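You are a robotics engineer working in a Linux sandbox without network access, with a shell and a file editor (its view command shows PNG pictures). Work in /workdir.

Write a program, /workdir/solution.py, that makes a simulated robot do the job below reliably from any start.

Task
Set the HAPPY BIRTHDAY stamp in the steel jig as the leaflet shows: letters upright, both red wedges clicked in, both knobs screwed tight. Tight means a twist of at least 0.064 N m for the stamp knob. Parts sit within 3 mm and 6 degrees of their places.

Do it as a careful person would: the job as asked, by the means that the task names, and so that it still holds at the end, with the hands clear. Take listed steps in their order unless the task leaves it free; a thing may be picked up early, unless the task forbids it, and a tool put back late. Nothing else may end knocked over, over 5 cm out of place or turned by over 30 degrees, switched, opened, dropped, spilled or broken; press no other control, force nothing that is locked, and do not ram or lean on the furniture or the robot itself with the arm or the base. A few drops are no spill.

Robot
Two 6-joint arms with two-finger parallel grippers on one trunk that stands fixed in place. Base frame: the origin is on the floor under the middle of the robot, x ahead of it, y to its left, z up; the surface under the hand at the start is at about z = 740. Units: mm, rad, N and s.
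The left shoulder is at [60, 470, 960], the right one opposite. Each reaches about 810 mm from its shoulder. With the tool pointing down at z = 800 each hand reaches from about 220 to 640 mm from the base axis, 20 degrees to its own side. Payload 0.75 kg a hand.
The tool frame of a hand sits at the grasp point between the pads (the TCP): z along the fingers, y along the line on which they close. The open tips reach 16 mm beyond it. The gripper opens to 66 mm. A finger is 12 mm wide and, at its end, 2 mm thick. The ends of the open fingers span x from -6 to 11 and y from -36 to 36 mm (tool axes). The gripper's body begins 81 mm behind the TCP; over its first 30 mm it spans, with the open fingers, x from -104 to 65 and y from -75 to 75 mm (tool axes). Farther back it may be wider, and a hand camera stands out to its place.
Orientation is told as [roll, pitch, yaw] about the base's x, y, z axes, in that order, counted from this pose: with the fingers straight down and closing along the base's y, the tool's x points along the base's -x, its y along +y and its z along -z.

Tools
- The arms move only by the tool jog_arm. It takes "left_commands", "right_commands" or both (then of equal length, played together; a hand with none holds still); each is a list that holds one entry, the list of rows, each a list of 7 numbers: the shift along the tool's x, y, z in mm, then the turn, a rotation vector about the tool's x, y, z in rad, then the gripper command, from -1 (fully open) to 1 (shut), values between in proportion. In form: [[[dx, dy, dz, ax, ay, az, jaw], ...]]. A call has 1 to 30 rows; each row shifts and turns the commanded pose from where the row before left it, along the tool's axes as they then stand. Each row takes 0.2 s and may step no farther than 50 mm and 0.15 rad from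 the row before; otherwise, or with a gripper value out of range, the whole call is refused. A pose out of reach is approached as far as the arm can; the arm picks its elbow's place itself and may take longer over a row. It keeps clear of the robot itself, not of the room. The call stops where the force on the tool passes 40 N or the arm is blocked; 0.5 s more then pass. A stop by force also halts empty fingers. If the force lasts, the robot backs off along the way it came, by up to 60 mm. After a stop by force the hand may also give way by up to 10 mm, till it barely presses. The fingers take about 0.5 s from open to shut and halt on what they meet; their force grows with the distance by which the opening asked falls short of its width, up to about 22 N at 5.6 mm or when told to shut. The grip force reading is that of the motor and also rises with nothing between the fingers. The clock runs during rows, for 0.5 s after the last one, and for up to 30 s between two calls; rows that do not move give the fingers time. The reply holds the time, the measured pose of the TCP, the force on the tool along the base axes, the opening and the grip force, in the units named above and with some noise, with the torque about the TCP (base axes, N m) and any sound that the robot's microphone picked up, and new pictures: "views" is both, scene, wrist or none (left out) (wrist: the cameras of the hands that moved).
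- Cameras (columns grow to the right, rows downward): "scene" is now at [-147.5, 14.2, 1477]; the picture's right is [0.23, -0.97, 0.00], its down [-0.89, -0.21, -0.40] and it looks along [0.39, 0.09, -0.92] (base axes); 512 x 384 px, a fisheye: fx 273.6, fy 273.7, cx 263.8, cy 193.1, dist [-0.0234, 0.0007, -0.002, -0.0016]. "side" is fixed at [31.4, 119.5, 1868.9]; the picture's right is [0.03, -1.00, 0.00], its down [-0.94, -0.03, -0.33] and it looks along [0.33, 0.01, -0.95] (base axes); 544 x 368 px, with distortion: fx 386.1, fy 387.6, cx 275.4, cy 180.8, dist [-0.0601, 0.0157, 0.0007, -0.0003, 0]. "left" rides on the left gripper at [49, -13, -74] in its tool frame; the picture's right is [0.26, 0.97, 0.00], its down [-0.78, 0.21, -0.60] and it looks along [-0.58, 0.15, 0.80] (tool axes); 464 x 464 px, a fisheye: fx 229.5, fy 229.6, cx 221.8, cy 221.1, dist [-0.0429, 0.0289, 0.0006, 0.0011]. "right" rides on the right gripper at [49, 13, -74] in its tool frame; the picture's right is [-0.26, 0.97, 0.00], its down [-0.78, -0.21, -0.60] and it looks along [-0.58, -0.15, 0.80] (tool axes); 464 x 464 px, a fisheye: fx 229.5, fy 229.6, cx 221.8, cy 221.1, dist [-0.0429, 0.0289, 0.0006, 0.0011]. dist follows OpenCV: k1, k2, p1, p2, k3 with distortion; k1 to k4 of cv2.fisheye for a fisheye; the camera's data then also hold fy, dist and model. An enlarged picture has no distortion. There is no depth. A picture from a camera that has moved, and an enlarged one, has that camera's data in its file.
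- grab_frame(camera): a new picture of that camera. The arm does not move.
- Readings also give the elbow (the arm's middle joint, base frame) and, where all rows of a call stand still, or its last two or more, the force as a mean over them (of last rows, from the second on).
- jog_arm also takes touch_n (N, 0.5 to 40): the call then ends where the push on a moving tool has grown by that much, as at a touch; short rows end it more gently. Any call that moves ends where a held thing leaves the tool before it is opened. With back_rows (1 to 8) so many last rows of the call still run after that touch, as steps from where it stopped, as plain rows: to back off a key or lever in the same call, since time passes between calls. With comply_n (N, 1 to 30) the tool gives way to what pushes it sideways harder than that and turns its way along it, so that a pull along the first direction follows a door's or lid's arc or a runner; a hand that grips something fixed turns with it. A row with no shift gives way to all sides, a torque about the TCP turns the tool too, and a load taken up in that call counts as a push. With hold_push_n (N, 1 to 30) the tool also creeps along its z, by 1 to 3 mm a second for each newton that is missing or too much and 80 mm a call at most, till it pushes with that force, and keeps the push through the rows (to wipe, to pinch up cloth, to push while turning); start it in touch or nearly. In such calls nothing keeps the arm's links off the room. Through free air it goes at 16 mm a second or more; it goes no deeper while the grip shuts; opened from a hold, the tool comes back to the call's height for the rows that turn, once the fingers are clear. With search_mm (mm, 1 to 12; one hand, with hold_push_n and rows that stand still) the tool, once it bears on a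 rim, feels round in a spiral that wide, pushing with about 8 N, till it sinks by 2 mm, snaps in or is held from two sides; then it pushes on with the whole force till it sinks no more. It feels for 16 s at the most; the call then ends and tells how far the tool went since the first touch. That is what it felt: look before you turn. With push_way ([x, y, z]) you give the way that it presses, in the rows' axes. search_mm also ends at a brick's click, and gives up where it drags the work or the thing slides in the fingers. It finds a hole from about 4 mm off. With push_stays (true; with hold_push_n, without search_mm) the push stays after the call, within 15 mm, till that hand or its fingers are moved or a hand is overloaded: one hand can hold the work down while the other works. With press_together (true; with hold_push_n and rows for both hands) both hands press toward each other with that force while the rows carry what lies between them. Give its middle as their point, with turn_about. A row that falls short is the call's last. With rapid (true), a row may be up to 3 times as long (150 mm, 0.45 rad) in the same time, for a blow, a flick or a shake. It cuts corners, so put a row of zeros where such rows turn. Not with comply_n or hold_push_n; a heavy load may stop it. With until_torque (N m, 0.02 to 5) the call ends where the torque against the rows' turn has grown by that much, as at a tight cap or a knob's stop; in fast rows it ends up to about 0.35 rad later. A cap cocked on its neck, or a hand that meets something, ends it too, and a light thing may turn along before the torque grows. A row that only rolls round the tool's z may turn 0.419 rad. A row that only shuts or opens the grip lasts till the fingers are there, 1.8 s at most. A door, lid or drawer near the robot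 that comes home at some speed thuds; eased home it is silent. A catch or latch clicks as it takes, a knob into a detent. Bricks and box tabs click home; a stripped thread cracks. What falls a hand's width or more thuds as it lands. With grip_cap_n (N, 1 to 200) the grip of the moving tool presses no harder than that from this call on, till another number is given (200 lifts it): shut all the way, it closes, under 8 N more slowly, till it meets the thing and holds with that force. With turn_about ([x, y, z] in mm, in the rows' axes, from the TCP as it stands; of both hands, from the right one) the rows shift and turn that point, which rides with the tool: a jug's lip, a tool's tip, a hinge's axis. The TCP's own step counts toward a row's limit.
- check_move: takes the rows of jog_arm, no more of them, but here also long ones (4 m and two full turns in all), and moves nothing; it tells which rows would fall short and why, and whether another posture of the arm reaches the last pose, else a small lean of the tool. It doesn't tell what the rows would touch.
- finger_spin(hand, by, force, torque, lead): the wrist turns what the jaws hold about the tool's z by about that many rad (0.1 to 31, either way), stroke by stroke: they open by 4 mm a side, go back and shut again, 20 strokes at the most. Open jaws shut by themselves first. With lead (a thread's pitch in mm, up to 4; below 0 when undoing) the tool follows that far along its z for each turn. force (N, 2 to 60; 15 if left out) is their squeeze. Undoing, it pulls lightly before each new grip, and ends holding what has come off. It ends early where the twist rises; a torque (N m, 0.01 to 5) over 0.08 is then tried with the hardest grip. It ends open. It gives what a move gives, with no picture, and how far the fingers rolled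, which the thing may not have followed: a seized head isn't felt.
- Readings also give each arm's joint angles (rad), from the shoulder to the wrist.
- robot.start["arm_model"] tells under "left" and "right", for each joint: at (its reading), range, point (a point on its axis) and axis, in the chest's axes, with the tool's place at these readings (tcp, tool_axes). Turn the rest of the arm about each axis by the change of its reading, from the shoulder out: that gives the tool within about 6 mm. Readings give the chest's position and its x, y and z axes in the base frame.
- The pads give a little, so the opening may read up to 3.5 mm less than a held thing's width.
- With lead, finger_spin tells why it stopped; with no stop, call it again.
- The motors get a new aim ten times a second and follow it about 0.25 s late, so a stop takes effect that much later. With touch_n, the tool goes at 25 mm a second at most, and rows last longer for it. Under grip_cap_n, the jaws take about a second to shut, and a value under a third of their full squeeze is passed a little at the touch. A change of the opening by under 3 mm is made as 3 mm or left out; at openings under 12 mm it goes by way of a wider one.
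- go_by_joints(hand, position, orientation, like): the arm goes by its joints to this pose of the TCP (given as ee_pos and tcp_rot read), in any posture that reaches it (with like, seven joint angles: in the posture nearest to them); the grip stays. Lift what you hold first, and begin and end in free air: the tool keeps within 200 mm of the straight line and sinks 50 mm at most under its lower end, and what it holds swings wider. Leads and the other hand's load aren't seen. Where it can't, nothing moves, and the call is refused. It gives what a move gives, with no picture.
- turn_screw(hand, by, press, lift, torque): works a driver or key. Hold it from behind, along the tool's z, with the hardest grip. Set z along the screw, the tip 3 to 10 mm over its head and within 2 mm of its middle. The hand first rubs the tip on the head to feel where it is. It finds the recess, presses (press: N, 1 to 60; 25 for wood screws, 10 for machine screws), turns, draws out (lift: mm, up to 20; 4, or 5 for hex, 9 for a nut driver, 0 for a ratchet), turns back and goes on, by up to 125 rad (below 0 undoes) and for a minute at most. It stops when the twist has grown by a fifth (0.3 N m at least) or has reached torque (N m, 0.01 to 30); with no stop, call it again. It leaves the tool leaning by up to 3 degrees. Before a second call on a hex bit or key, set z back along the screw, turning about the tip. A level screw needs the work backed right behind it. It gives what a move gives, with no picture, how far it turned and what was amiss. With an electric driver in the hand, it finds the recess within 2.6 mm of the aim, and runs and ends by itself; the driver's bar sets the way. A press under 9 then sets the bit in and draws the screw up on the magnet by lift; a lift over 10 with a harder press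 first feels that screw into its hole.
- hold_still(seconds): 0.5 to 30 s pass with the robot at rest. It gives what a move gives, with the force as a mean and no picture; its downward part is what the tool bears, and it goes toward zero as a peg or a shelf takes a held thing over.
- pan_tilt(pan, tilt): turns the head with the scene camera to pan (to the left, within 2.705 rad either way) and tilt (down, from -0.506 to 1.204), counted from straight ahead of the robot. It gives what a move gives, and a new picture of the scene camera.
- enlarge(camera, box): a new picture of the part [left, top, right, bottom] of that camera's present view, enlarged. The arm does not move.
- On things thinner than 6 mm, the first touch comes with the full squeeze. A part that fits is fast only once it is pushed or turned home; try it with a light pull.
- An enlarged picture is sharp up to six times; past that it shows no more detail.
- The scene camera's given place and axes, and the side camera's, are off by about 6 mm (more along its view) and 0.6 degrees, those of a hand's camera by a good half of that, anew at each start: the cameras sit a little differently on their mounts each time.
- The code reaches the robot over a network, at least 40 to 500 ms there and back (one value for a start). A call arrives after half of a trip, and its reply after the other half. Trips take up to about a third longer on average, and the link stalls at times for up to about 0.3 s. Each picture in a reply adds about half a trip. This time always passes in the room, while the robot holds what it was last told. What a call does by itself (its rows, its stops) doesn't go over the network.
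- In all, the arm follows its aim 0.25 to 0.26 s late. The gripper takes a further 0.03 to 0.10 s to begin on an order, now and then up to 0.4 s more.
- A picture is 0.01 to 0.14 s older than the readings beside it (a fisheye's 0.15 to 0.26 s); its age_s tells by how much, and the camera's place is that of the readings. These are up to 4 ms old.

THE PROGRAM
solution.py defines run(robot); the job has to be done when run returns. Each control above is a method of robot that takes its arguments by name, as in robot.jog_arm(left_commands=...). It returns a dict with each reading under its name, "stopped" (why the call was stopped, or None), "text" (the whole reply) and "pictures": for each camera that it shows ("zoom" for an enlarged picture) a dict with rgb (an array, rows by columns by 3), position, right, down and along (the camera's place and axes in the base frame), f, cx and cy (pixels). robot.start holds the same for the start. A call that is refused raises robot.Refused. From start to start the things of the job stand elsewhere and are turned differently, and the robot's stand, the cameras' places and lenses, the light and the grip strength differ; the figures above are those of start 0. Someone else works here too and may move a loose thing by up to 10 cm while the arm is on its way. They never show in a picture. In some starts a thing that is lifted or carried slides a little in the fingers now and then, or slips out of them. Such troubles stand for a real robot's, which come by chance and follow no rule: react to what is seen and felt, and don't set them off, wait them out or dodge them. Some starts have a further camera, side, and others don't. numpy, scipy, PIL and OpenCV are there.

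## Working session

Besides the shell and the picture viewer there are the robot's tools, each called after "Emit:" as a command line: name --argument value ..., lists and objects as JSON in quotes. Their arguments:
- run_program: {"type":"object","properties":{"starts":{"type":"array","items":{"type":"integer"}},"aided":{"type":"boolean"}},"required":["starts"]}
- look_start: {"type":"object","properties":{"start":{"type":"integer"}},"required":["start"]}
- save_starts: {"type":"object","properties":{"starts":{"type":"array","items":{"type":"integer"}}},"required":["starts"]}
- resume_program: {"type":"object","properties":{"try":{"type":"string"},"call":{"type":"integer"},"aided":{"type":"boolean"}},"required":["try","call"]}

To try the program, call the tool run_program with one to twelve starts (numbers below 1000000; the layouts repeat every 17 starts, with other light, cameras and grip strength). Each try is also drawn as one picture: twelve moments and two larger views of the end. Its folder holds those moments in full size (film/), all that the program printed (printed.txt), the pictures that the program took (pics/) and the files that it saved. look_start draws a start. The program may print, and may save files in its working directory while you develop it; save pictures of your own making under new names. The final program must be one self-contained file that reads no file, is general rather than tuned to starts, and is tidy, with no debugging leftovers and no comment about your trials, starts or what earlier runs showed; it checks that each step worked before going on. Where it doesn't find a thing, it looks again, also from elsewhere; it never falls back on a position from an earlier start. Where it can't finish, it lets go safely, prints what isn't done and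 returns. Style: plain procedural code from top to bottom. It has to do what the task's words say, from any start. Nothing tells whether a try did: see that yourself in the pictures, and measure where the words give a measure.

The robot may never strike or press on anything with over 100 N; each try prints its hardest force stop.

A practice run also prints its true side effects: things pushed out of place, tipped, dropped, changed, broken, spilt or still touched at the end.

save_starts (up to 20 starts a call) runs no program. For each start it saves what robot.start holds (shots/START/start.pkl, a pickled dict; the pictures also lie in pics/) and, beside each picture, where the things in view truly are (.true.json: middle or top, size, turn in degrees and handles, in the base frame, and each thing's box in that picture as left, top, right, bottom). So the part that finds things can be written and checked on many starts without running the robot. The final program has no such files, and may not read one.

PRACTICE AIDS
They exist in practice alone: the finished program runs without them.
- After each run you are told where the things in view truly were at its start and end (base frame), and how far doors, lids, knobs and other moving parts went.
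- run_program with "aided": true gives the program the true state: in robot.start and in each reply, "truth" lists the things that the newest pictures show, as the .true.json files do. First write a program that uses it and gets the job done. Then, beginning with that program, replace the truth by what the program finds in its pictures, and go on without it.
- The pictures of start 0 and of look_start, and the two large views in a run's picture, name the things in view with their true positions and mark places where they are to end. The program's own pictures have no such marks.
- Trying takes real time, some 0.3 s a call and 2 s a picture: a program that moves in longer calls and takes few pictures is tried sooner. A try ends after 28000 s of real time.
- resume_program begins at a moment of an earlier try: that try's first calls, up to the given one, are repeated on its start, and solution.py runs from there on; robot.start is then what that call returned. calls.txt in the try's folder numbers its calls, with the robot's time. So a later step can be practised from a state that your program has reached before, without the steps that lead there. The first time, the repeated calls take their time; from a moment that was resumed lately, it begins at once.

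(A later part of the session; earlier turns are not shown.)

```bash
cd /workdir && ls src && wc -l src/*.py && cat src/p1*.py src/p2*.py src/p3*.py
```

```text
p1_geometry.py
p2_models.py
p3_fit.py
p4_letters.py
p5_survey.py
p6_arms.py
p7_clearance.py
p8_calibration.py
p9_plan.py
pa_skills.py
pb_search.py
pc_steps.py
pz_main.py
  149 src/p1_geometry.py
  147 src/p2_models.py
  106 src/p3_fit.py
   86 src/p4_letters.py
  195 src/p5_survey.py
  140 src/p6_arms.py
  112 src/p7_clearance.py
  178 src/p8_calibration.py
  140 src/p9_plan.py
  261 src/pa_skills.py
  182 src/pb_search.py
  285 src/pc_steps.py
   59 src/pz_main.py
 2040 total
"""Sets the HAPPY BIRTHDAY stamp in its steel jig, in the order that the leaflet gives.

The head camera finds the parts, and the stamps serve as landmarks for calibrating cameras and joints.
Each part is measured again by a hand camera before it is gripped, while it is held and once it is placed.
Units are mm, rad, N and s. A pose is a 4 x 4 matrix in the base frame unless it is said otherwise.
"""
import itertools
from collections import Counter

import cv2
import numpy as np
from numpy.linalg import inv, norm
from scipy import ndimage
from scipy.optimize import least_squares
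from scipy.spatial import ConvexHull
from scipy.spatial.transform import Rotation


class Record:
    """A bundle of named values."""

    def __init__(self, **values):
        vars(self).update(values)


class Trouble(Exception):
    """A step has not worked."""


# ---------------------------------------------------------------- poses and cameras

X, Y, Z = np.eye(3)
DEG = np.pi / 180
TABLE = 740.0


def rigid(shift=(0, 0, 0), turn=(0, 0, 0)):
    """The pose with this origin and rotation vector; arrays of them give arrays of poses."""
    shift, turn = np.broadcast_arrays(np.asarray(shift, float), np.asarray(turn, float))
    pose = np.zeros(shift.shape[:-1] + (4, 4))
    if turn.size:
        pose[..., :3, :3] = Rotation.from_rotvec(turn.reshape(-1, 3).copy()).as_matrix().reshape(turn.shape + (3,))
    pose[..., :3, 3] = shift
    pose[..., 3, 3] = 1
    return pose


def about(axis, angle):
    return rigid(turn=np.multiply.outer(angle, axis))


def origin(pose):
    return pose[..., :3, 3]


def turn_of(pose):
    return Rotation.from_matrix(pose[..., :3, :3]).as_rotvec()


def heading(pose):
    return np.arctan2(pose[1, 0], pose[0, 0])


def carry(pose, points):
    """Points given in a pose's own axes, in the axes that the pose is given in."""
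    points = np.asarray(points, float)
    moved = points @ np.swapaxes(pose[..., :3, :3], -1, -2)
    return moved + (origin(pose) if points.ndim == 1 else origin(pose)[..., None, :])


def unit(vectors):
    return vectors / (norm(vectors, axis=-1, keepdims=True) + 1e-12)


def view_of(picture):
    """A picture of the robot's with its camera's nominal pose."""
    u, _, vt = np.linalg.svd(np.array([picture['right'], picture['down'], picture['along']], float).T)
    pose = rigid(picture['position'])
    pose[:3, :3] = u @ vt
    return Record(rgb=np.asarray(picture['rgb']), pose=pose,
                  focal=np.array([picture['f'], picture.get('fy', picture['f'])], float),
                  centre=np.array([picture['cx'], picture['cy']], float),
                  fisheye=picture['dist'] if picture.get('model') == 'fisheye' else None)


def project(view, points):
    local = (np.asarray(points, float) - origin(view.pose)) @ view.pose[:3, :3]
    if view.fisheye is None:
        return local[..., :2] / np.maximum(local[..., 2:], 1e-3) * view.focal + view.centre
    angle = np.arctan2(norm(local[..., :2], axis=-1, keepdims=True), local[..., 2:])
    radius = angle * np.polyval([*view.fisheye[::-1], 1], angle ** 2)
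    return unit(local[..., :2]) * radius * view.focal + view.centre


def rays(view, pixels):
    """The directions in which a view without distortion sees these pixels."""
    flat = (np.asarray(pixels, float) - view.centre) / view.focal
    return np.concatenate([flat, np.ones_like(flat[..., :1])], -1) @ view.pose[:3, :3].T


def on_level(view, pixels, height):
    way = rays(view, pixels)
    return origin(view.pose) + way * (height - view.pose[2, 3]) / way[..., 2:]


def in_picture(view, pixels, border):
    size = np.array(view.rgb.shape[1::-1])
    return ((pixels >= border) & (pixels <= size - 1 - border)).all(-1)


def sample(image, pixels):
    pixels = pixels.astype(np.float32)
    return cv2.remap(image, pixels[..., 0], pixels[..., 1], cv2.INTER_LINEAR, borderMode=cv2.BORDER_REPLICATE)


# ---------------------------------------------------------------- the arms' kinematics

UPPER_ARM, FOREARM, HAND = np.array([59.55, 0, 300]), 300.0, 199.8
SIDES = {'left': 1, 'right': -1}
DOWN = np.diag([-1.0, 1, -1, 1])


def links(arm, joints):
    """The poses of upper arm, forearm and tool at these joint angles."""
    q = np.moveaxis(np.asarray(joints, float), -1, 0)
    upper = rigid(arm.shoulder, np.multiply.outer(q[0], Z)) @ about(Y, q[1])
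    fore = upper @ rigid(UPPER_ARM, np.multiply.outer(q[2], Y))
    wrist = fore @ rigid(FOREARM * Z, np.multiply.outer(q[3], Z)) @ about(Y, q[4])
    return upper, fore, wrist @ rigid(HAND * Z, np.multiply.outer(q[5], Z))


def tool_at(arm, joints):
    return links(arm, joints)[2]


def joints_for(arm, tool):
    """The joint angles, elbow up and wrist bent down, for poses of the tool; nan where out of reach."""
    wrist = origin(tool) - HAND * tool[..., :3, 2] - arm.shoulder
    upper, lean = norm(UPPER_ARM), np.arctan2(UPPER_ARM[0], UPPER_ARM[2])
    cosine = ((wrist ** 2).sum(-1) - upper ** 2 - FOREARM ** 2) / (2 * upper * FOREARM)
    bend = np.arccos(np.clip(cosine, -1, 1))
    waist = np.arctan2(wrist[..., 1], wrist[..., 0])
    slope = np.arctan2(norm(wrist[..., :2], axis=-1), wrist[..., 2])
    shoulder = slope - np.arctan2(FOREARM * np.sin(bend), upper + FOREARM * np.cos(bend)) - lean
    rest = about(Y, -shoulder - bend - lean) @ about(Z, -waist) @ tool
    joints = np.stack([waist, shoulder, bend + lean, np.arctan2(rest[..., 1, 2], rest[..., 0, 2]),
                       np.arccos(np.clip(rest[..., 2, 2], -1, 1)),
                       np.arctan2(rest[..., 2, 1], -rest[..., 2, 0])], -1)
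    return np.where((np.abs(cosine) <= 1)[..., None], joints, np.nan)


# ---------------------------------------------------------------- the parts' shapes

def block(xs, ys, zs):
    return np.array(list(itertools.product(xs, ys, zs)), float)


def turned(profile, x=0.0, sides=32):
    """The corners of a solid of revolution about z, from its (height, radius) pairs."""
    angles = (np.arange(sides) + 0.5) * 2 * np.pi / sides
    return np.array([(x + r * np.cos(a), r * np.sin(a), z) for z, r in profile for a in angles])


def patch(xs, ys, z):
    return np.array([(xs[0], ys[0], z), (xs[1], ys[0], z), (xs[1], ys[1], z), (xs[0], ys[1], z)], float)


def faces_of(solid):
    return np.unique(ConvexHull(solid).equations.round(5), axis=0)


def shape_of(solids, marks=(), spacing=1.5, bevel=0.15):
    """A part's model from convex solids and polygons painted on it.

    It holds points along the outer edges, each with the edge's direction and the normals of its two faces.
    The edges show a little inside the solids' own, by the bevel.
    """
    faces = [faces_of(solid) for solid in solids]
    edges = []
    for solid, planes in zip(solids, faces):
        on = np.abs(solid @ planes[:, :3].T + planes[:, 3]) < 0.01
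        for i, j in zip(*np.nonzero(np.triu(on.T.astype(int) @ on == 2, 1))):
            edges.append((*solid[on[:, i] & on[:, j]], planes[i, :3], planes[j, :3]))
    for mark in marks:
        normal = unit(np.cross(mark[1] - mark[0], mark[2] - mark[1]))
        edges += [(a, b, normal, normal) for a, b in zip(mark, np.roll(mark, 1, 0))]
    rows = []
    for a, b, first, second in edges:
        count = max(1, int(norm(b - a) / spacing))
        rows += [(a + (b - a) * (k + 0.5) / count, unit(b - a), first, second) for k in range(count)]
    points, ways, first, second = np.array(rows).transpose(1, 0, 2)
    fold = (first * second).sum(1)
    buried = np.zeros(len(points), bool)
    for own, other in ((first, second), (second, first)):
        probe = points + 0.4 * unit(other - fold[:, None] * own) - 0.03 * own
        for planes in faces:
            buried |= (probe @ planes[:, :3].T + planes[:, 3] < 0).all(1) & (fold < 0.9999)
    keep = ~buried
    points = points - bevel * (first + second) * ((fold < 0.9999) / (1 + fold))[:, None]
    faces = [planes + (0, 0, 0, bevel) for planes in faces]
    corners = np.vstack(solids)
    return Record(solids=solids, faces=faces, points=points[keep], ways=ways[keep], first=first[keep],
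                  second=second[keep], sharp=((fold < 0.87) | (fold > 0.9999))[keep], corners=corners,
                  middle=(corners.min(0) + corners.max(0)) / 2)


STAMP_HEIGHT, STAMP_DEPTH = 36.0, 20.0
FRAME_HEIGHT, SLOT_END, SLOT_MIDDLE, STUD_X, STUD_TOP = 16.0, 71.5, 21.0, 96.0, 28.0
JIG_HEIGHT = 8.0
RED_LINE = (-6.7, 6.7), (-8.9, -6.8)


def frame_shape():
    heights, along = (0, FRAME_HEIGHT), (-SLOT_END, SLOT_END)
    solids = [block(along, (-10.5, 10.5), heights)]
    marks = []
    for s in (-1, 1):
        solids += [block(along, (31.5 * s, 40 * s), heights), block((SLOT_END * s, 114 * s), (-40, 40), heights),
                   turned([(FRAME_HEIGHT, 3), (STUD_TOP - 0.8, 3), (STUD_TOP, 2.2)], STUD_X * s, 16)]
        y = SLOT_MIDDLE * s
        marks.append(np.array([(74, y, FRAME_HEIGHT), (83, y - 7, FRAME_HEIGHT), (83, y + 7, FRAME_HEIGHT)], float))
    return shape_of(solids, marks, 2.0)


def jig_shape():
    stop = np.vstack([block((-15, 15), (0, 8), (JIG_HEIGHT,)), block((-15, 15), (0,), (13,)),
                      block((-15, 15), (2.5, 8), (16,))])
    places = [rigid((x, 40.5, 0)) for x in (-85, 85)] + [rigid((114.6, 0, 0), -90 * DEG * Z)]
    stops = [carry(about(Z, a) @ place, stop) for a in (0, np.pi) for place in places]
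    tabs = [block((127.5 * s, 148 * s), (-12, 12), (0, 4)) for s in (-1, 1)]
    return shape_of(stops + tabs + [block((-127.5, 127.5), (-53.2, 53.2), (0, JIG_HEIGHT))], spacing=2.0)


def wedge_shape():
    """Upright, with the origin on the floor of the slot that it sits in."""
    body = np.vstack([block((-4.5, 4.5), (-9.75, 9.75), (0.4,)), block((-6.55, 6.55), (-9.75, 9.75), (10, 38))])
    return shape_of([body] + [block((-6.55, 6.55), (9.75 * s, 13.55 * s), (16.1, 18.9)) for s in (-1, 1)], spacing=1.0)


def knob_shape():
    """Upright, with the mouth of its hole at the origin."""
    hole = turned([(0, 3.3)], sides=12)[::-1]
    return shape_of([turned([(0, 10.5), (1, 11), (22, 8.5)]), turned([(22, 8.5), (29, 14), (41, 14), (46, 9)])],
                    [hole], 1.0, 0.0)


# A finger at its tip and at its root: its span in x, its span in y outward from the opening, and its z.
FINGER = ((-1.94, 7.55), (-14.7, 20.5)), ((-0.09, 2.8), (3.45, 15.2)), (16.23, -20.2)
FINGERTIP = np.array([2.8, 0, 14.8])


def resting(shape, turn):
    """The pose, turned like another, in which a shape touches the level z = 0 with its middle over the origin."""
    turn = rigid(-origin(turn)) @ turn
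    return rigid(-carry(turn, shape.middle) * (1, 1, 0) - carry(turn, shape.corners)[:, 2].min() * Z) @ turn


def kind_of(name, shape, colour, rests, twins=(0,), grips=(), rounding=0.0):
    """A kind of part.

    Rests are the turns in which it can lie on a level, the steadiest first. Twins are the turns about its own z
    that change nothing. Grips are the (axis, point, width) at which the fingertips may close on it; they give the
    grasps, which are poses of the tool in the part's axes.
    """
    rests = [resting(shape, rigid(turn=turn)) for turn in rests]
    boxes = [(rigid((s.min(0) + s.max(0)) / 2), np.ptp(s, axis=0) / 2, rounding) for s in shape.solids]
    leans = about(Z, np.array([0, np.pi]))[:, None] @ about(Y, np.arange(0, 360, 5) * DEG) @ rigid(-FINGERTIP)
    grasps = [(rigid(point, np.cross(Y, axis) * np.pi / 2) @ lean, width)
              for axis, point, width in grips for lean in leans.reshape(-1, 4, 4)]
    return Record(name=name, shape=shape, colour=colour, rests=rests, twins=about(Z, np.array(twins) * DEG),
                  grasps=np.array([grasp for grasp, _ in grasps]), widths=np.array([width for _, width in grasps]),
                  boxes=boxes, radius=norm(shape.corners - shape.middle, axis=1).max())


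def stamp_kind(length, marks, twins):
    wood = block((-length / 2, length / 2), (-10, 10), (3, STAMP_HEIGHT))
    rubber = block((1 - length / 2, length / 2 - 1), (-9, 9), (0, 3))
    shape = shape_of([wood, rubber], marks, 1.0)
    grips = [(axis, (0, 0, z), width) for z in (23, 14, 30) for axis, width in ((Y, STAMP_DEPTH), (X, length))]
    return kind_of('stamp', shape, 'tan', [0 * X, 90 * DEG * Y, 90 * DEG * X, np.pi * X], twins, grips)


LETTER_STAMP = stamp_kind(16.0, [patch(*RED_LINE, STAMP_HEIGHT)], (0,))
FLOWER_STAMP = stamp_kind(24.0, [], (0, 180))
STAMPS = [LETTER_STAMP, FLOWER_STAMP]
FRAME = kind_of('frame', frame_shape(), 'teal', [0 * X], (0,), [(Y, (x, 0, 7), 21.0) for x in (0, -15, 15)])
WEDGE = kind_of('wedge', wedge_shape(), 'red', [90 * DEG * Y, 180 * DEG * X], (0, 180),
                [(Y, (0, 0, 28), 19.5), (Y, (0, 0, 8), 19.5), (Z, (0, 0, 19), 37.6)])
KNOB = kind_of('knob', knob_shape(), 'brown', [86 * DEG * Y, 0 * X, 180 * DEG * X], range(0, 360, 15),
               [(Y, (0, 0, 35), 28.0), (Z, (0, 0, 23), 46.0)], 8.0)
JIG = kind_of('jig', jig_shape(), 'grey', [0 * X], (0, 180))
FINISHED = kind_of('finished', shape_of([block((-114, 114), (-40, 40), (0, 38)),
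                                         block((-110, 110), (-14, 14), (38, 62))]), 'teal', [0 * X])
DRAWING = kind_of('drawing', shape_of([block((-194, 194), (117, 257), (-0.1, 0))], (), 8.0, 0.0), 'teal', [0 * X])
DRAWING.rests = [rigid(-94 * Y, 60 * DEG * X)]
LEAFLET = kind_of('leaflet', shape_of([block((-211, 211), (0, 305), (-40, 0))], spacing=8.0), 'grey', [0 * X])


# ---------------------------------------------------------------- fitting a shape to a picture's edges

def hidden_by(faces, eye, points, margin):
    """Which points lie behind a convex solid, grown by a margin, as seen from the eye."""
    near = faces[:, :3] @ eye + faces[:, 3] - margin
    far = points @ faces[:, :3].T + faces[:, 3] - margin
    crossing = near / (near - far + 1e-12)
    enter = np.where((near > 0) & (far <= 0), crossing, 0).max(1)
    leave = np.where((near <= 0) & (far > 0), crossing, 1).min(1)
    return (enter < leave) & ~((near > 0) & (far > 0)).any(1)


def edges_in_view(view, shape, pose, screens):
    """Which of a shape's edge points a view shows. Screens are the (faces, pose, margin) of other solids."""
    eye = carry(inv(pose), origin(view.pose))
    first, second = (((eye - shape.points) * normal).sum(1) > 0 for normal in (shape.first, shape.second))
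    shown = (first != second) | (first & second & shape.sharp)
    shown = np.flatnonzero(shown & in_picture(view, project(view, carry(pose, shape.points)), 5))
    for faces, place, margin in [(faces, pose, -0.15) for faces in shape.faces] + screens:
        back = inv(place)
        shown = shown[~hidden_by(faces, carry(back, origin(view.pose)), carry(back @ pose, shape.points[shown]), margin)]
    return shown


def edges_across(view, pixels, normals, reach):
    """The picture's edges along each normal: their offsets in pixels, and how clear each is, from 0 to 1."""
    steps = np.arange(-reach - 4, reach + 5)
    along = normals[:, ::-1] * (1, -1)
    grid = (pixels[:, None, None] + steps[:, None, None] * normals[:, None, None]
            + np.arange(-3, 4)[:, None] * along[:, None, None])
    strip = sample(view.rgb, grid.reshape(len(pixels), -1, 2)).reshape(len(pixels), len(steps), -1, 3)
    strip = strip.mean(2, dtype=np.float32)
    level = ndimage.uniform_filter1d(strip, 7, axis=1) + 10
    slope = ndimage.gaussian_filter1d(strip, 1.0, axis=1, order=1)
    grey = level / level.sum(2, keepdims=True) * slope.sum(2, keepdims=True)
    size = norm(grey, axis=2) + 2.5 * norm(slope - grey, axis=2)
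    before, after = np.roll(size, 1, 1), np.roll(size, -1, 1)
    crisp = size - (np.roll(size, 3, 1) + np.roll(size, -3, 1)) / 2
    contrast = np.maximum(crisp - 1.5 * np.median(size), 0) / level.mean(2)
    clear = np.where((size > before) & (size >= after), contrast / (contrast + 0.04), 0)
    offsets = steps + np.clip(0.5 * (before - after) / (before - 2 * size + after - 1e-9), -0.5, 0.5)
    return offsets[:, 4:-4], clear[:, 4:-4]


GUESSES = np.vstack([np.zeros(6), np.random.default_rng(0).normal(size=(2500, 6))])


def fit(views, shape, pose, spread, axes=None, screens=()):
    """Fit a shape's pose to the edges in some views.

    Spread is how far the given pose may be off: three shifts and three turns in degrees, in the base's axes or in
    those of the pose `axes`. Returns the pose and the share of its edges that were found.
    """
    pivot = rigid(carry(pose, shape.middle))
    if axes is not None:
        pivot[:3, :3] = axes[:3, :3]
    local = inv(pivot) @ pose
    spread = np.asarray(spread, float) * np.repeat([1, DEG], 3)

    def posed(x):
        return pivot @ rigid((x * spread)[..., :3], (x * spread)[..., 3:]) @ local

    def measure(x, reach):
        """The edges near the outline at x, and how far each unit of x moves the outline across them."""
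        poses, lines = posed(x + np.vstack([np.zeros(6), 0.01 * np.eye(6)])), []
        for view in views:
            shown = edges_in_view(view, shape, poses[0], list(screens))
            shown = shown[::1 + len(shown) // 500]
            if len(shown):
                pixels = project(view, carry(poses, shape.points[shown]))
                ahead = project(view, carry(poses[0], shape.points[shown] + 0.01 * shape.ways[shown]))
                normals = unit(ahead - pixels[0])[:, ::-1] * (1, -1)
                lines.append((view, pixels[0], normals, 100 * ((pixels[1:] - pixels[0]) * normals).sum(2).T))
        if sum(len(line[1]) for line in lines) < 12:
            return None
        slopes = np.vstack([line[3] for line in lines])
        scale = np.sqrt((slopes ** 2).sum(1).mean())
        reach = int(np.clip(reach * scale, 5, 90))
        offsets, clear = (np.vstack(part) for part in zip(*(edges_across(*line[:3], reach) for line in lines)))
        return slopes, scale, reach, offsets, clear

    x = np.zeros(6)
    for width in (1.0, 0.35, 0.12):
        found = measure(x, 3 * width)
        if found is None:
            return pose, 0.0
        slopes, scale, reach, offsets, clear = found
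        if width * scale < 1:
            break
        blur = max(0.8, 0.2 * width * scale)
        score = np.minimum(ndimage.gaussian_filter1d(clear, blur, axis=1, mode='constant') * blur * 2.5, 1)
        columns = np.clip(np.rint(width * GUESSES @ slopes.T).astype(int) + reach, 0, 2 * reach)
        total = score[np.arange(len(score)), columns].mean(1) - 0.004 * ((x + width * GUESSES) ** 2).sum(1)
        x = x + width * GUESSES[total.argmax()]
    for blurs in ((3, 2, 2, 1.5), (1.5, 1, 1, 1)):
        slopes, _, _, offsets, clear = measure(x, 0) or found
        step, rows = np.zeros(6), np.arange(len(slopes))
        for blur in blurs:
            weights = clear * np.exp(-0.5 * ((offsets - (slopes @ step)[:, None]) / blur) ** 2)
            best = weights.argmax(1)
            weighted = slopes.T * weights[rows, best]
            step = np.linalg.solve(weighted @ slopes + np.eye(6), weighted @ offsets[rows, best] - x)
        x = x + step
    return posed(x), (weights[rows, best] > 0.15).mean()
```

```bash
cd /workdir && cat src/p4*.py src/p5*.py src/p6*.py
```

```text
# ---------------------------------------------------------------- reading a stamp's top

def bar(left, right, low, high):
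    return [(left, low), (right, low), (right, high), (left, high)]


def slant(x0, y0, x1, y1, width):
    return [(x0, y0), (x0 + width, y0), (x1 + width, y1), (x1, y1)]


def bowl(right, low, high):
    angles = np.linspace(-np.pi / 2, np.pi / 2, 13)
    r, y = (high - low) / 2, (low + high) / 2
    outer = [(-5, low), *zip(right - r + r * np.cos(angles), y + r * np.sin(angles)), (-5, high)]
    inner = [(-5, low + 2.1), *zip(right - r - 0.6 + (r - 2.1) * np.cos(angles), y + (r - 2.1) * np.sin(angles)),
             (-5, high - 2.1)]
    return outer + inner[::-1]


STEM = bar(-5.3, -2.6, -4.7, 8.2)
GLYPHS = {
    'A': [slant(-6.3, -4.7, -1.6, 8.2, 2.7), slant(3.6, -4.7, -1.1, 8.2, 2.7), bar(-3.5, 3.5, -1.4, 0.6)],
    'B': [STEM, bowl(5.3, 1.0, 8.2), bowl(6.0, -4.7, 3.0)],
    'D': [STEM, bowl(6.1, -4.7, 8.2)],
    'E': [bar(-4.9, -2.2, -4.7, 8.2), bar(-4, 5.2, 6.1, 8.2), bar(-4, 4.6, 0.8, 2.9), bar(-4, 5.5, -4.7, -2.6)],
    'F': [bar(-4.4, -1.7, -4.7, 8.2), bar(-4, 5.1, 6.1, 8.2), bar(-4, 4.8, 0.0, 2.1)],
    'H': [STEM, bar(2.8, 5.5, -4.7, 8.2), bar(-3, 3, 0.8, 3.1)],
    'I': [bar(-1.35, 1.35, -4.7, 8.2)],
    'K': [STEM, slant(-5.0, 0.2, 3.0, 8.2, 3.1), slant(3.4, -4.7, -2.3, 2.5, 3.2)],
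    'L': [bar(-4.4, -1.7, -4.7, 8.2), bar(-4, 5.2, -4.7, -2.6)],
    'P': [bar(-4.9, -2.2, -4.7, 8.2), bowl(5.8, -0.1, 8.2)],
    'R': [STEM, bowl(5.6, 0.2, 8.2), slant(3.4, -4.7, 0.0, 0.8, 3.0)],
    'T': [bar(-5.5, 5.5, 6.1, 8.2), bar(-1.35, 1.35, -4.7, 8.2)],
    'Y': [bar(-1.35, 1.35, -4.7, 0.8), slant(-1.4, 0.6, -5.9, 8.2, 2.8), slant(-1.4, 0.6, 3.1, 8.2, 2.8)],
}
FLOWER = '*'
SIGNS = [*GLYPHS, FLOWER]


def top_pattern(sign):
    """The middle 15 x 19 mm of a stamp's top, a pixel to a mm with y along the rows, centred and normalised."""
    image = np.full((190, 150, 3), 240, np.uint8)
    ring = np.exp(2j * np.pi * np.arange(24) / 24)
    if sign == FLOWER:
        discs = [(petal + 3.1 * ring, (215, 70, 100)) for petal in 4.7 * ring[::4]] + [(2.9 * ring, (245, 190, 70))]
        paints = [(np.c_[disc.real, disc.imag], colour) for disc, colour in discs]
    else:
        paints = [(stroke, (35, 35, 35)) for stroke in GLYPHS[sign]] + [(bar(*np.ravel(RED_LINE)), (200, 50, 55))]
    for polygon, colour in paints:
        cv2.fillPoly(image, [np.rint(np.array(polygon) * 160 + (1192, 1512)).astype(np.int32)], colour, shift=4)
    image = cv2.resize(cv2.GaussianBlur(image.astype(np.float32), (0, 0), 4), (15, 19), interpolation=cv2.INTER_AREA)
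    image -= image.mean((0, 1))
    return image / norm(image)


PATTERNS = {sign: top_pattern(sign) for sign in SIGNS}


def likeness(view, pose, signs, reach):
    """How well each sign matches on a stamp's top, for shifts in y and x of up to reach, a mm apart."""
    x, y = np.meshgrid(np.arange(-2 * reach - 14.5, 2 * reach + 15), np.arange(-2 * reach - 18.5, 2 * reach + 19))
    pixels = project(view, carry(pose, np.stack([x / 2, y / 2, np.full_like(x, STAMP_HEIGHT)], -1)))
    image = cv2.resize(sample(view.rgb, pixels).astype(np.float32), None, fx=0.5, fy=0.5, interpolation=cv2.INTER_AREA)
    return np.array([cv2.matchTemplate(image, PATTERNS[sign], cv2.TM_CCOEFF_NORMED) for sign in signs])


def peak_of(scores):
    """The shift in x and y from the middle of a table of scores to its peak."""
    row, column = np.clip(np.unravel_index(scores.argmax(), scores.shape), 1, len(scores) - 2)
    a, b, c = np.array([scores[row, column - 1:column + 2], scores[row - 1:row + 2, column]]).T
    nudge = np.clip(0.5 * (a - c) / (a - 2 * b + c - 1e-9), -1, 1)
    return np.array([*((column, row) + nudge - len(scores) // 2), 0])


def read_top(view, pose, reach, step):
    """Read a stamp at turns `step` degrees apart: its sign, its pose, the match, and the lead over other readings."""
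    turns = np.arange(0, 360, step) * DEG
    poses = pose @ about(Z, turns)
    scores = np.array([likeness(view, trial, SIGNS, reach) for trial in poses])
    table = scores.max((2, 3))
    turn, sign = np.unravel_index(table.argmax(), table.shape)
    match = table[turn, sign]
    table[(np.cos(turns - turns[turn]) > 0.7) | (SIGNS[sign] == FLOWER), sign] = 0
    return SIGNS[sign], poses[turn] @ rigid(peak_of(scores[turn, sign])), match, match - table.max()


# ---------------------------------------------------------------- the survey by the head camera

RESTING = (2, 2, 0.3, 0.1, 0.1, 5)


def thing_of(kind, pose):
    return Record(kind=kind, pose=pose, sign=None, lead=0.0, set=False, doubtful=False, examined=False)


def middle_of(thing):
    return carry(thing.pose, thing.kind.shape.middle)


def upright(thing):
    return thing.pose[2, 2] > 0.95


def stitch(whole, tiles):
    """One view without distortion from pictures that one camera took from one place."""
    view = Record(pose=whole.pose, focal=np.array([1000.0, 1000.0]), centre=np.array([900.0, 520.0]), fisheye=None)
    points = origin(view.pose) + 1000 * rays(view, np.stack(np.meshgrid(np.arange(1800), np.arange(900)), -1))
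    view.rgb = sample(whole.rgb, project(whole, points))
    depth = np.zeros(points.shape[:2])
    for tile in tiles:
        pixels = project(tile, points)
        inside = np.minimum(pixels, np.array(tile.rgb.shape[1::-1]) - 1 - pixels).min(-1)
        view.rgb[inside > depth] = sample(tile.rgb, pixels)[inside > depth]
        depth = np.maximum(depth, inside)
    return view


def level_grid(xs, ys, height):
    x, y = np.meshgrid(xs, ys, indexing='ij')
    return np.stack([x, y, np.full(x.shape, height)], -1)


def tints_of(rgb):
    """Red and blue against green, whatever the brightness."""
    level = np.log(rgb + 8.0)
    return level[..., ::2] - level[..., 1:2]


def table_tint(views):
    tints = []
    for view in views:
        pixels = project(view, level_grid(range(300, 640, 10), range(-400, 400, 10), TABLE))
        tints.append(tints_of(sample(view.rgb, pixels))[in_picture(view, pixels, 60)])
    return np.median(np.vstack(tints), 0)


def colours_in(view):
    """Masks of the parts' colours, judged against the table's so that the cast of light and camera drops out."""
    smooth = cv2.GaussianBlur(view.rgb.astype(np.float32), (0, 0), 1)
    red, blue = np.moveaxis(tints_of(smooth) - view.tint, -1, 0)
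    hue = np.arctan2(blue - 0.15, red - 0.11) / DEG
    warm = (red > 0.13) & (np.hypot(blue - 0.15, red - 0.11) > 0.15)
    bare, glare = np.hypot(red, blue) < 0.09, smooth[..., 1] > 245
    return {'table': bare, 'teal': red < -0.13, 'red': warm & (hue > -18), 'wood': warm & (hue < -18),
            'brown': warm & (hue < -18) & (hue > -53), 'tan': warm & (hue < -53),
            'grey': np.where(glare, smooth[..., 2] > 225, ~bare & ~warm & (red > 0)), 'glare': glare}


def blobs_in(mask, least):
    """The boxes (left, top, width, height) round a mask's larger blobs, the largest first."""
    mask = cv2.morphologyEx(mask.astype(np.uint8), cv2.MORPH_OPEN, np.ones((3, 3), np.uint8))
    stats = cv2.connectedComponentsWithStats(mask)[2][1:]
    return [row[:4] for row in stats[np.argsort(-stats[:, 4])] if row[4] >= least]


def table_bounds(view):
    """The near right and the far left corner of the table top that the view shows."""
    grid = level_grid(np.arange(150, 1100, 4.0), np.arange(-850, 750, 4.0), TABLE)
    bare = sample(colours_in(view)['table'].astype(np.uint8), project(view, grid))
    rows, columns = (np.flatnonzero(bare.mean(axis) > 0.2) for axis in (1, 0))
    return grid[rows[0], columns[0], :2], grid[rows[-1], columns[-1], :2]


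def silhouette(view, solids, pose, corner=(0, 0), size=None):
    mask = np.zeros(size or view.rgb.shape[:2], np.uint8)
    for solid in solids:
        pixels = np.rint(16 * np.clip(project(view, carry(pose, solid)) - corner, -1e4, 1e4)).astype(np.int32)
        cv2.fillConvexPoly(mask, cv2.convexHull(pixels), 1, shift=4)
    return mask


def best_match(view, evidence, blob, kinds, yaws, rests=None):
    """The kind and resting pose that explain most of the picture at a blob, and how well they agree with it.

    Evidence has one layer for the part's colour and one for a stamp's top: 1 for, -1 against, 0 where unknown.
    """
    centre = blob[:2] + blob[2:] / 2
    best, most = (None, None, 0.0), 0.0
    for kind in kinds:
        for rest in kind.rests[:rests]:
            height = TABLE + carry(rest, kind.shape.middle)[2]
            spot = on_level(view, centre, height)
            half = int(kind.radius * view.focal[0] / ((spot - origin(view.pose)) @ view.pose[:3, 2])) + 8
            span = np.maximum(blob[2:] // 2, 10)
            areas = [cv2.getRectSubPix(layer, tuple(2 * (span + half) + 1), tuple(centre)) for layer in evidence]
            for pose in rigid(spot - (height - TABLE) * Z, np.multiply.outer(yaws, Z)) @ rest:
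                window = centre - half, (2 * half + 1, 2 * half + 1)
                body = silhouette(view, kind.shape.solids, pose, *window).astype(np.float32)
                shows_top = kind.name == 'stamp' and carry(inv(pose), origin(view.pose))[2] > STAMP_HEIGHT
                top = silhouette(view, [kind.shape.solids[0][1::2]] * int(shows_top), pose, *window).astype(np.float32)
                scores = sum(cv2.matchTemplate(area, pattern, cv2.TM_CCORR)
                             for area, pattern in zip(areas, (body - top, top)) if pattern.any())
                _, score, _, at = cv2.minMaxLoc(scores)
                if score > most:
                    shift = on_level(view, centre + at - span, height) - spot
                    best, most = (kind, rigid(shift) @ pose, score / body.sum()), score
    return best


def find_all(view, colours, free, kinds, least, step, most=99, legible=False):
    """The things of these kinds in the free part of a view, which is left smaller by them.

    With legible, only stamps that stand and can be read are taken.
    """
    found, tried = [], set()
    seeds = colours[kinds[0].colour]
    own = colours['wood'] if kinds[0].colour in ('tan', 'brown') else seeds
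    votes = [np.where(own, 1, np.where(colours['glare'] | colours['teal'], 0, -1)), np.where(own | colours['table'], -1, 1)]
    while len(found) < most:
        blobs = [blob for blob in blobs_in(seeds & free, least) if tuple(blob) not in tried]
        if not blobs:
            break
        tried.add(tuple(blobs[0]))
        evidence = [np.where(free, layer, -0.2).astype(np.float32) for layer in votes]
        kind, pose, score = best_match(view, evidence, blobs[0], kinds, np.arange(0, 360, step) * DEG, legible or None)
        thing = thing_of(kind, pose)
        if score > 0.35 and (kind.name == 'stamp' and identify(view, thing, 8, 10) or not legible):
            turns = range(0, 180, 30) if thing.sign == FLOWER else (0,)
            fits = [fit([view], thing.kind.shape, thing.pose @ about(Z, turn * DEG), RESTING) for turn in turns]
            thing.pose, share = max(fits, key=lambda result: result[1])
            if share > 0.4 or kind is not JIG:
                claim(view, free, thing)
                found.append(thing)
    return found


def claim(view, free, thing):
    free &= cv2.dilate(silhouette(view, thing.kind.shape.solids, thing.pose), np.ones((3, 3), np.uint8)) == 0


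def identify(view, stamp, reach, step):
    """Read a stamp's top if the view shows it, and keep the reading if it is the clearest so far."""
    if unit(carry(inv(stamp.pose), origin(view.pose)) - STAMP_HEIGHT * Z)[2] < 0.25:
        return False
    sign, pose, match, lead = read_top(view, stamp.pose, reach, step)
    if match > 0.72 and lead * match > stamp.lead:
        stamp.sign, stamp.lead, stamp.pose = sign, lead * match, pose
        stamp.kind = FLOWER_STAMP if sign == FLOWER else LETTER_STAMP
    return match > 0.72


def find_leaflet(view, colours):
    """The leaflet, by the teal drawing on it."""
    teal = ndimage.binary_closing(ndimage.binary_opening(colours['teal'], iterations=2), iterations=5)
    outlines = cv2.findContours(teal.astype(np.uint8), cv2.RETR_EXTERNAL, cv2.CHAIN_APPROX_SIMPLE)[0]
    for hull in sorted(map(cv2.convexHull, outlines), key=cv2.contourArea)[:-3:-1]:
        evidence = cv2.fillConvexPoly(np.full(teal.shape, -1, np.float32), hull, 1)
        _, pose, score = best_match(view, [evidence], np.array(cv2.boundingRect(hull)), [DRAWING],
                                    np.arange(-120, -59, 3) * DEG)
        if score > 0.6:
            return thing_of(LEAFLET, fit([view], DRAWING.shape, pose, (6, 6, 1, 0.2, 0.2, 2))[0])
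    raise Trouble('the leaflet is not found')


def survey(view, bounds, known):
    """All things that a view shows on the table, apart from those that are known."""
    colours, (low, high) = colours_in(view), bounds
    free = silhouette(view, [block(*zip(low + 3, high - 3), (TABLE,))], np.eye(4)) > 0
    kinds = [thing.kind for thing in known]
    things = [] if LEAFLET in kinds else [find_leaflet(view, colours)]
    for thing in known + things:
        if thing.kind not in (JIG, FRAME):
            claim(view, free, thing)
    if FRAME not in kinds:
        for frame in find_all(view, colours, free, [FRAME], 2000, 6, 1):
            arrows = carry(frame.pose, level_grid((-81, -80, -79, 79, 80, 81), (-22, -20, 20, 22), FRAME_HEIGHT))
            shine = sample(view.rgb, project(view, arrows))[..., 0]
            if shine[:3].mean() > shine[3:].mean():
                frame.pose = frame.pose @ about(Z, np.pi)
            things.append(frame)
    things += find_all(view, colours, free, STAMPS, 80, 20, legible=True)
    things += find_all(view, colours, free, [WEDGE], 150, 12)
    things += find_all(view, colours, free, [KNOB], 150, 12)
    things += find_all(view, colours, free, STAMPS, 80, 20)
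    if JIG not in kinds:
        for jig in find_all(view, colours, free, [JIG], 8000, 6, 1):
            jig.pose = jig.pose @ JIG.twins[int(jig.pose[1, 0] > 0)]
            things.append(jig)
    return things


# ---------------------------------------------------------------- moving an arm

JOINT_LOW = np.array([-2.0, -1.5, 0.47, -2.9, 0.2, -2.9])
JOINT_HIGH = np.array([2.0, 1.2, 2.9, 2.9, 2.05, 2.9])
SAG = np.array([0, -8, 0, 2, -2, 0]) * 1e-3
LEAST_STEP = np.array([1, 1, 1.5, 3, 3, 3]) * 1e-3
STIFFNESS = np.array([43, 265, 227, 10, 37, 10]) * 1e3
WIDE_OPEN = 66.0


def read_tool(reply, name):
    return rigid(reply[name + '_ee_pos'], Rotation.from_euler('xyz', reply[name + '_tcp_rot']).as_rotvec()) @ DOWN


def arm_of(start, name):
    """An arm's state. Joints and tool are the true ones, as far as its errors are calibrated."""
    lens = view_of(start['pictures'][name])
    mount = inv(read_tool(start, name)) @ lens.pose
    shoulder = np.array([60.0, 470 * SIDES[name], 960])
    arm = Record(name=name, side=SIDES[name], lens=lens, nominal_shoulder=shoulder, shoulder=shoulder,
                 nominal_mount=mount, mount=mount, offsets=np.zeros(6), lean=np.zeros(6), push=0.0,
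                 opening=WIDE_OPEN, width=WIDE_OPEN, load=None, hold=None, parked=False, tint=None)
    locate(arm, read_tool(start, name))
    arm.goal = arm.tool
    return arm


def read_joints(arm, read):
    return joints_for(Record(shoulder=arm.nominal_shoulder), read)


def locate(arm, read):
    arm.read = read
    arm.joints = read_joints(arm, read) + arm.offsets
    arm.tool = tool_at(arm, arm.joints)
    if arm.load:
        arm.load.pose = arm.tool @ arm.hold


def note(cell, reply):
    cell.clicks += any(sound in str(reply.get('heard')) for sound in ('snap', 'click'))
    for arm in cell.arms:
        arm.width = reply[arm.name + '_width']
        locate(arm, read_tool(reply, arm.name))
    return reply


def jog(cell, arm, steps, **options):
    """Play rows of six numbers with the arm's present opening."""
    rows = [[*map(float, step), 1 - 2 * float(arm.opening) / WIDE_OPEN] for step in steps]
    arm.parked = False
    for first in range(0, len(rows), 30):
        reply = note(cell, cell.robot.jog_arm(**{arm.name + '_commands': [rows[first:first + 30]]}, **options))
        if reply['stopped']:
            arm.lean, arm.push, arm.goal = -SAG / play_at(arm.joints), 0.0, arm.tool
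            if not options:
                raise Trouble(f"the {arm.name} arm was stopped: {reply['stopped']}")
            break
    return reply


def play_at(joints):
    """How far each joint's aim has to go back before friction lets the joint follow."""
    return (np.array([3.5, 30, 10, 5, 7, 5]) + np.multiply.outer(joints[..., 1], [0, 13, 0, 0, 0, 0])) * 1e-3


def give_at(arm, joints):
    """How far each joint's aim has to go on for the fingertips to push down with one newton."""
    nudged = carry(tool_at(arm, joints[:, None] + 1e-4 * np.eye(6)), FINGERTIP)
    return (carry(tool_at(arm, joints), FINGERTIP)[:, 2:] - nudged[..., 2]) / 1e-4 / STIFFNESS


def follow(cell, arm, path, lead=0.5, push=0.0, **options):
    """Move along a path of joint angles from its first on, and come to push down by so many newtons on the way.

    Each aim leads its joint by a share of the play, in the direction in which the joint goes.
    """
    if not np.isfinite(path).all() or (np.abs(np.diff(path, axis=0)) > 1).any():
        raise Trouble(f'a move is out of the {arm.name} arm\'s reach')
    leans = [arm.lean]
    for step in np.diff(path, axis=0):
        leans.append(np.clip(leans[-1] + step / LEAST_STEP, -lead, lead))
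    pushes = arm.push + np.clip(push - arm.push, *np.outer((-3, 3), np.arange(len(path))))[:, None]
    aims = tool_at(arm, path - arm.offsets + SAG + leans * play_at(path) + pushes * give_at(arm, path))
    steps = []
    for change in inv(aims[:-1]) @ aims[1:]:
        count = int(max(norm(origin(change)) / 49, norm(turn_of(change)) / 0.149)) + 1
        turn = turn_of(change) / count
        steps += [[*carry(rigid(turn=-k * turn), origin(change) / count), *turn] for k in range(count)]
    arm.lean, arm.push, arm.goal = leans[-1], pushes[-1, 0], tool_at(arm, path[-1])
    return jog(cell, arm, steps + [np.zeros(6)] * 2, **options)


def line(start, end, stride):
    """Poses along a straight way, at most a stride apart; a degree of turn counts as three mm."""
    shift, turn = origin(end) - origin(start), turn_of(end @ inv(start))
    shares = np.linspace(0, 1, 2 + int(max(norm(shift), 3 * norm(turn) / DEG) / stride))[1:, None]
    return rigid(origin(start) + shares * shift, shares * turn) @ rigid(-origin(start)) @ start


def glide(cell, arm, *tools, stride=8.0, touching=False, **options):
    """Move in straight lines: from where the tool is or, while it is touching something, from its last goal."""
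    start = arm.goal if touching else arm.tool
    ways = [line(*ends, stride) for ends in zip((start, *tools), tools)]
    return follow(cell, arm, joints_for(arm, np.vstack([start[None], *ways])), **options)


def ease(cell, arm):
    """Take the push off a hand that bears on something."""
    follow(cell, arm, np.linspace(joints_for(arm, arm.goal), arm.joints, 2 + int(arm.push / 3)), lead=0)


def miss(arm, tool, point=FINGERTIP):
    return carry(tool, point) - carry(arm.tool, point)


def settle(cell, arm, tool, tolerance, point=FINGERTIP):
    """Glide to a pose, and correct till a point of the tool is within a tolerance of it that grows after some tries."""
    for extra in 0.3 * np.maximum(np.arange(-3, 7), 0):
        reply = glide(cell, arm, tool)
        if norm(miss(arm, tool, point)) < tolerance + extra or reply[arm.name + '_ft_force'][2] > 14:
            break
    if norm(miss(arm, tool, point)) > tolerance + 2:
        raise Trouble(f'the {arm.name} hand does not get where it is sent')


def feel_round(cell, arm, tool, radius):
    """Take a hand that bears on something once round a level circle."""
    glide(cell, arm, *rigid(carry(about(Z, np.arange(9) * np.pi / 4), radius * X)) @ tool, tool, touching=True)


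def set_jaws(cell, arm, opening):
    arm.opening = opening
    jog(cell, arm, np.zeros((4, 6)))


def raised(pose, height):
    return rigid(np.multiply.outer(height, Z)) @ pose
```

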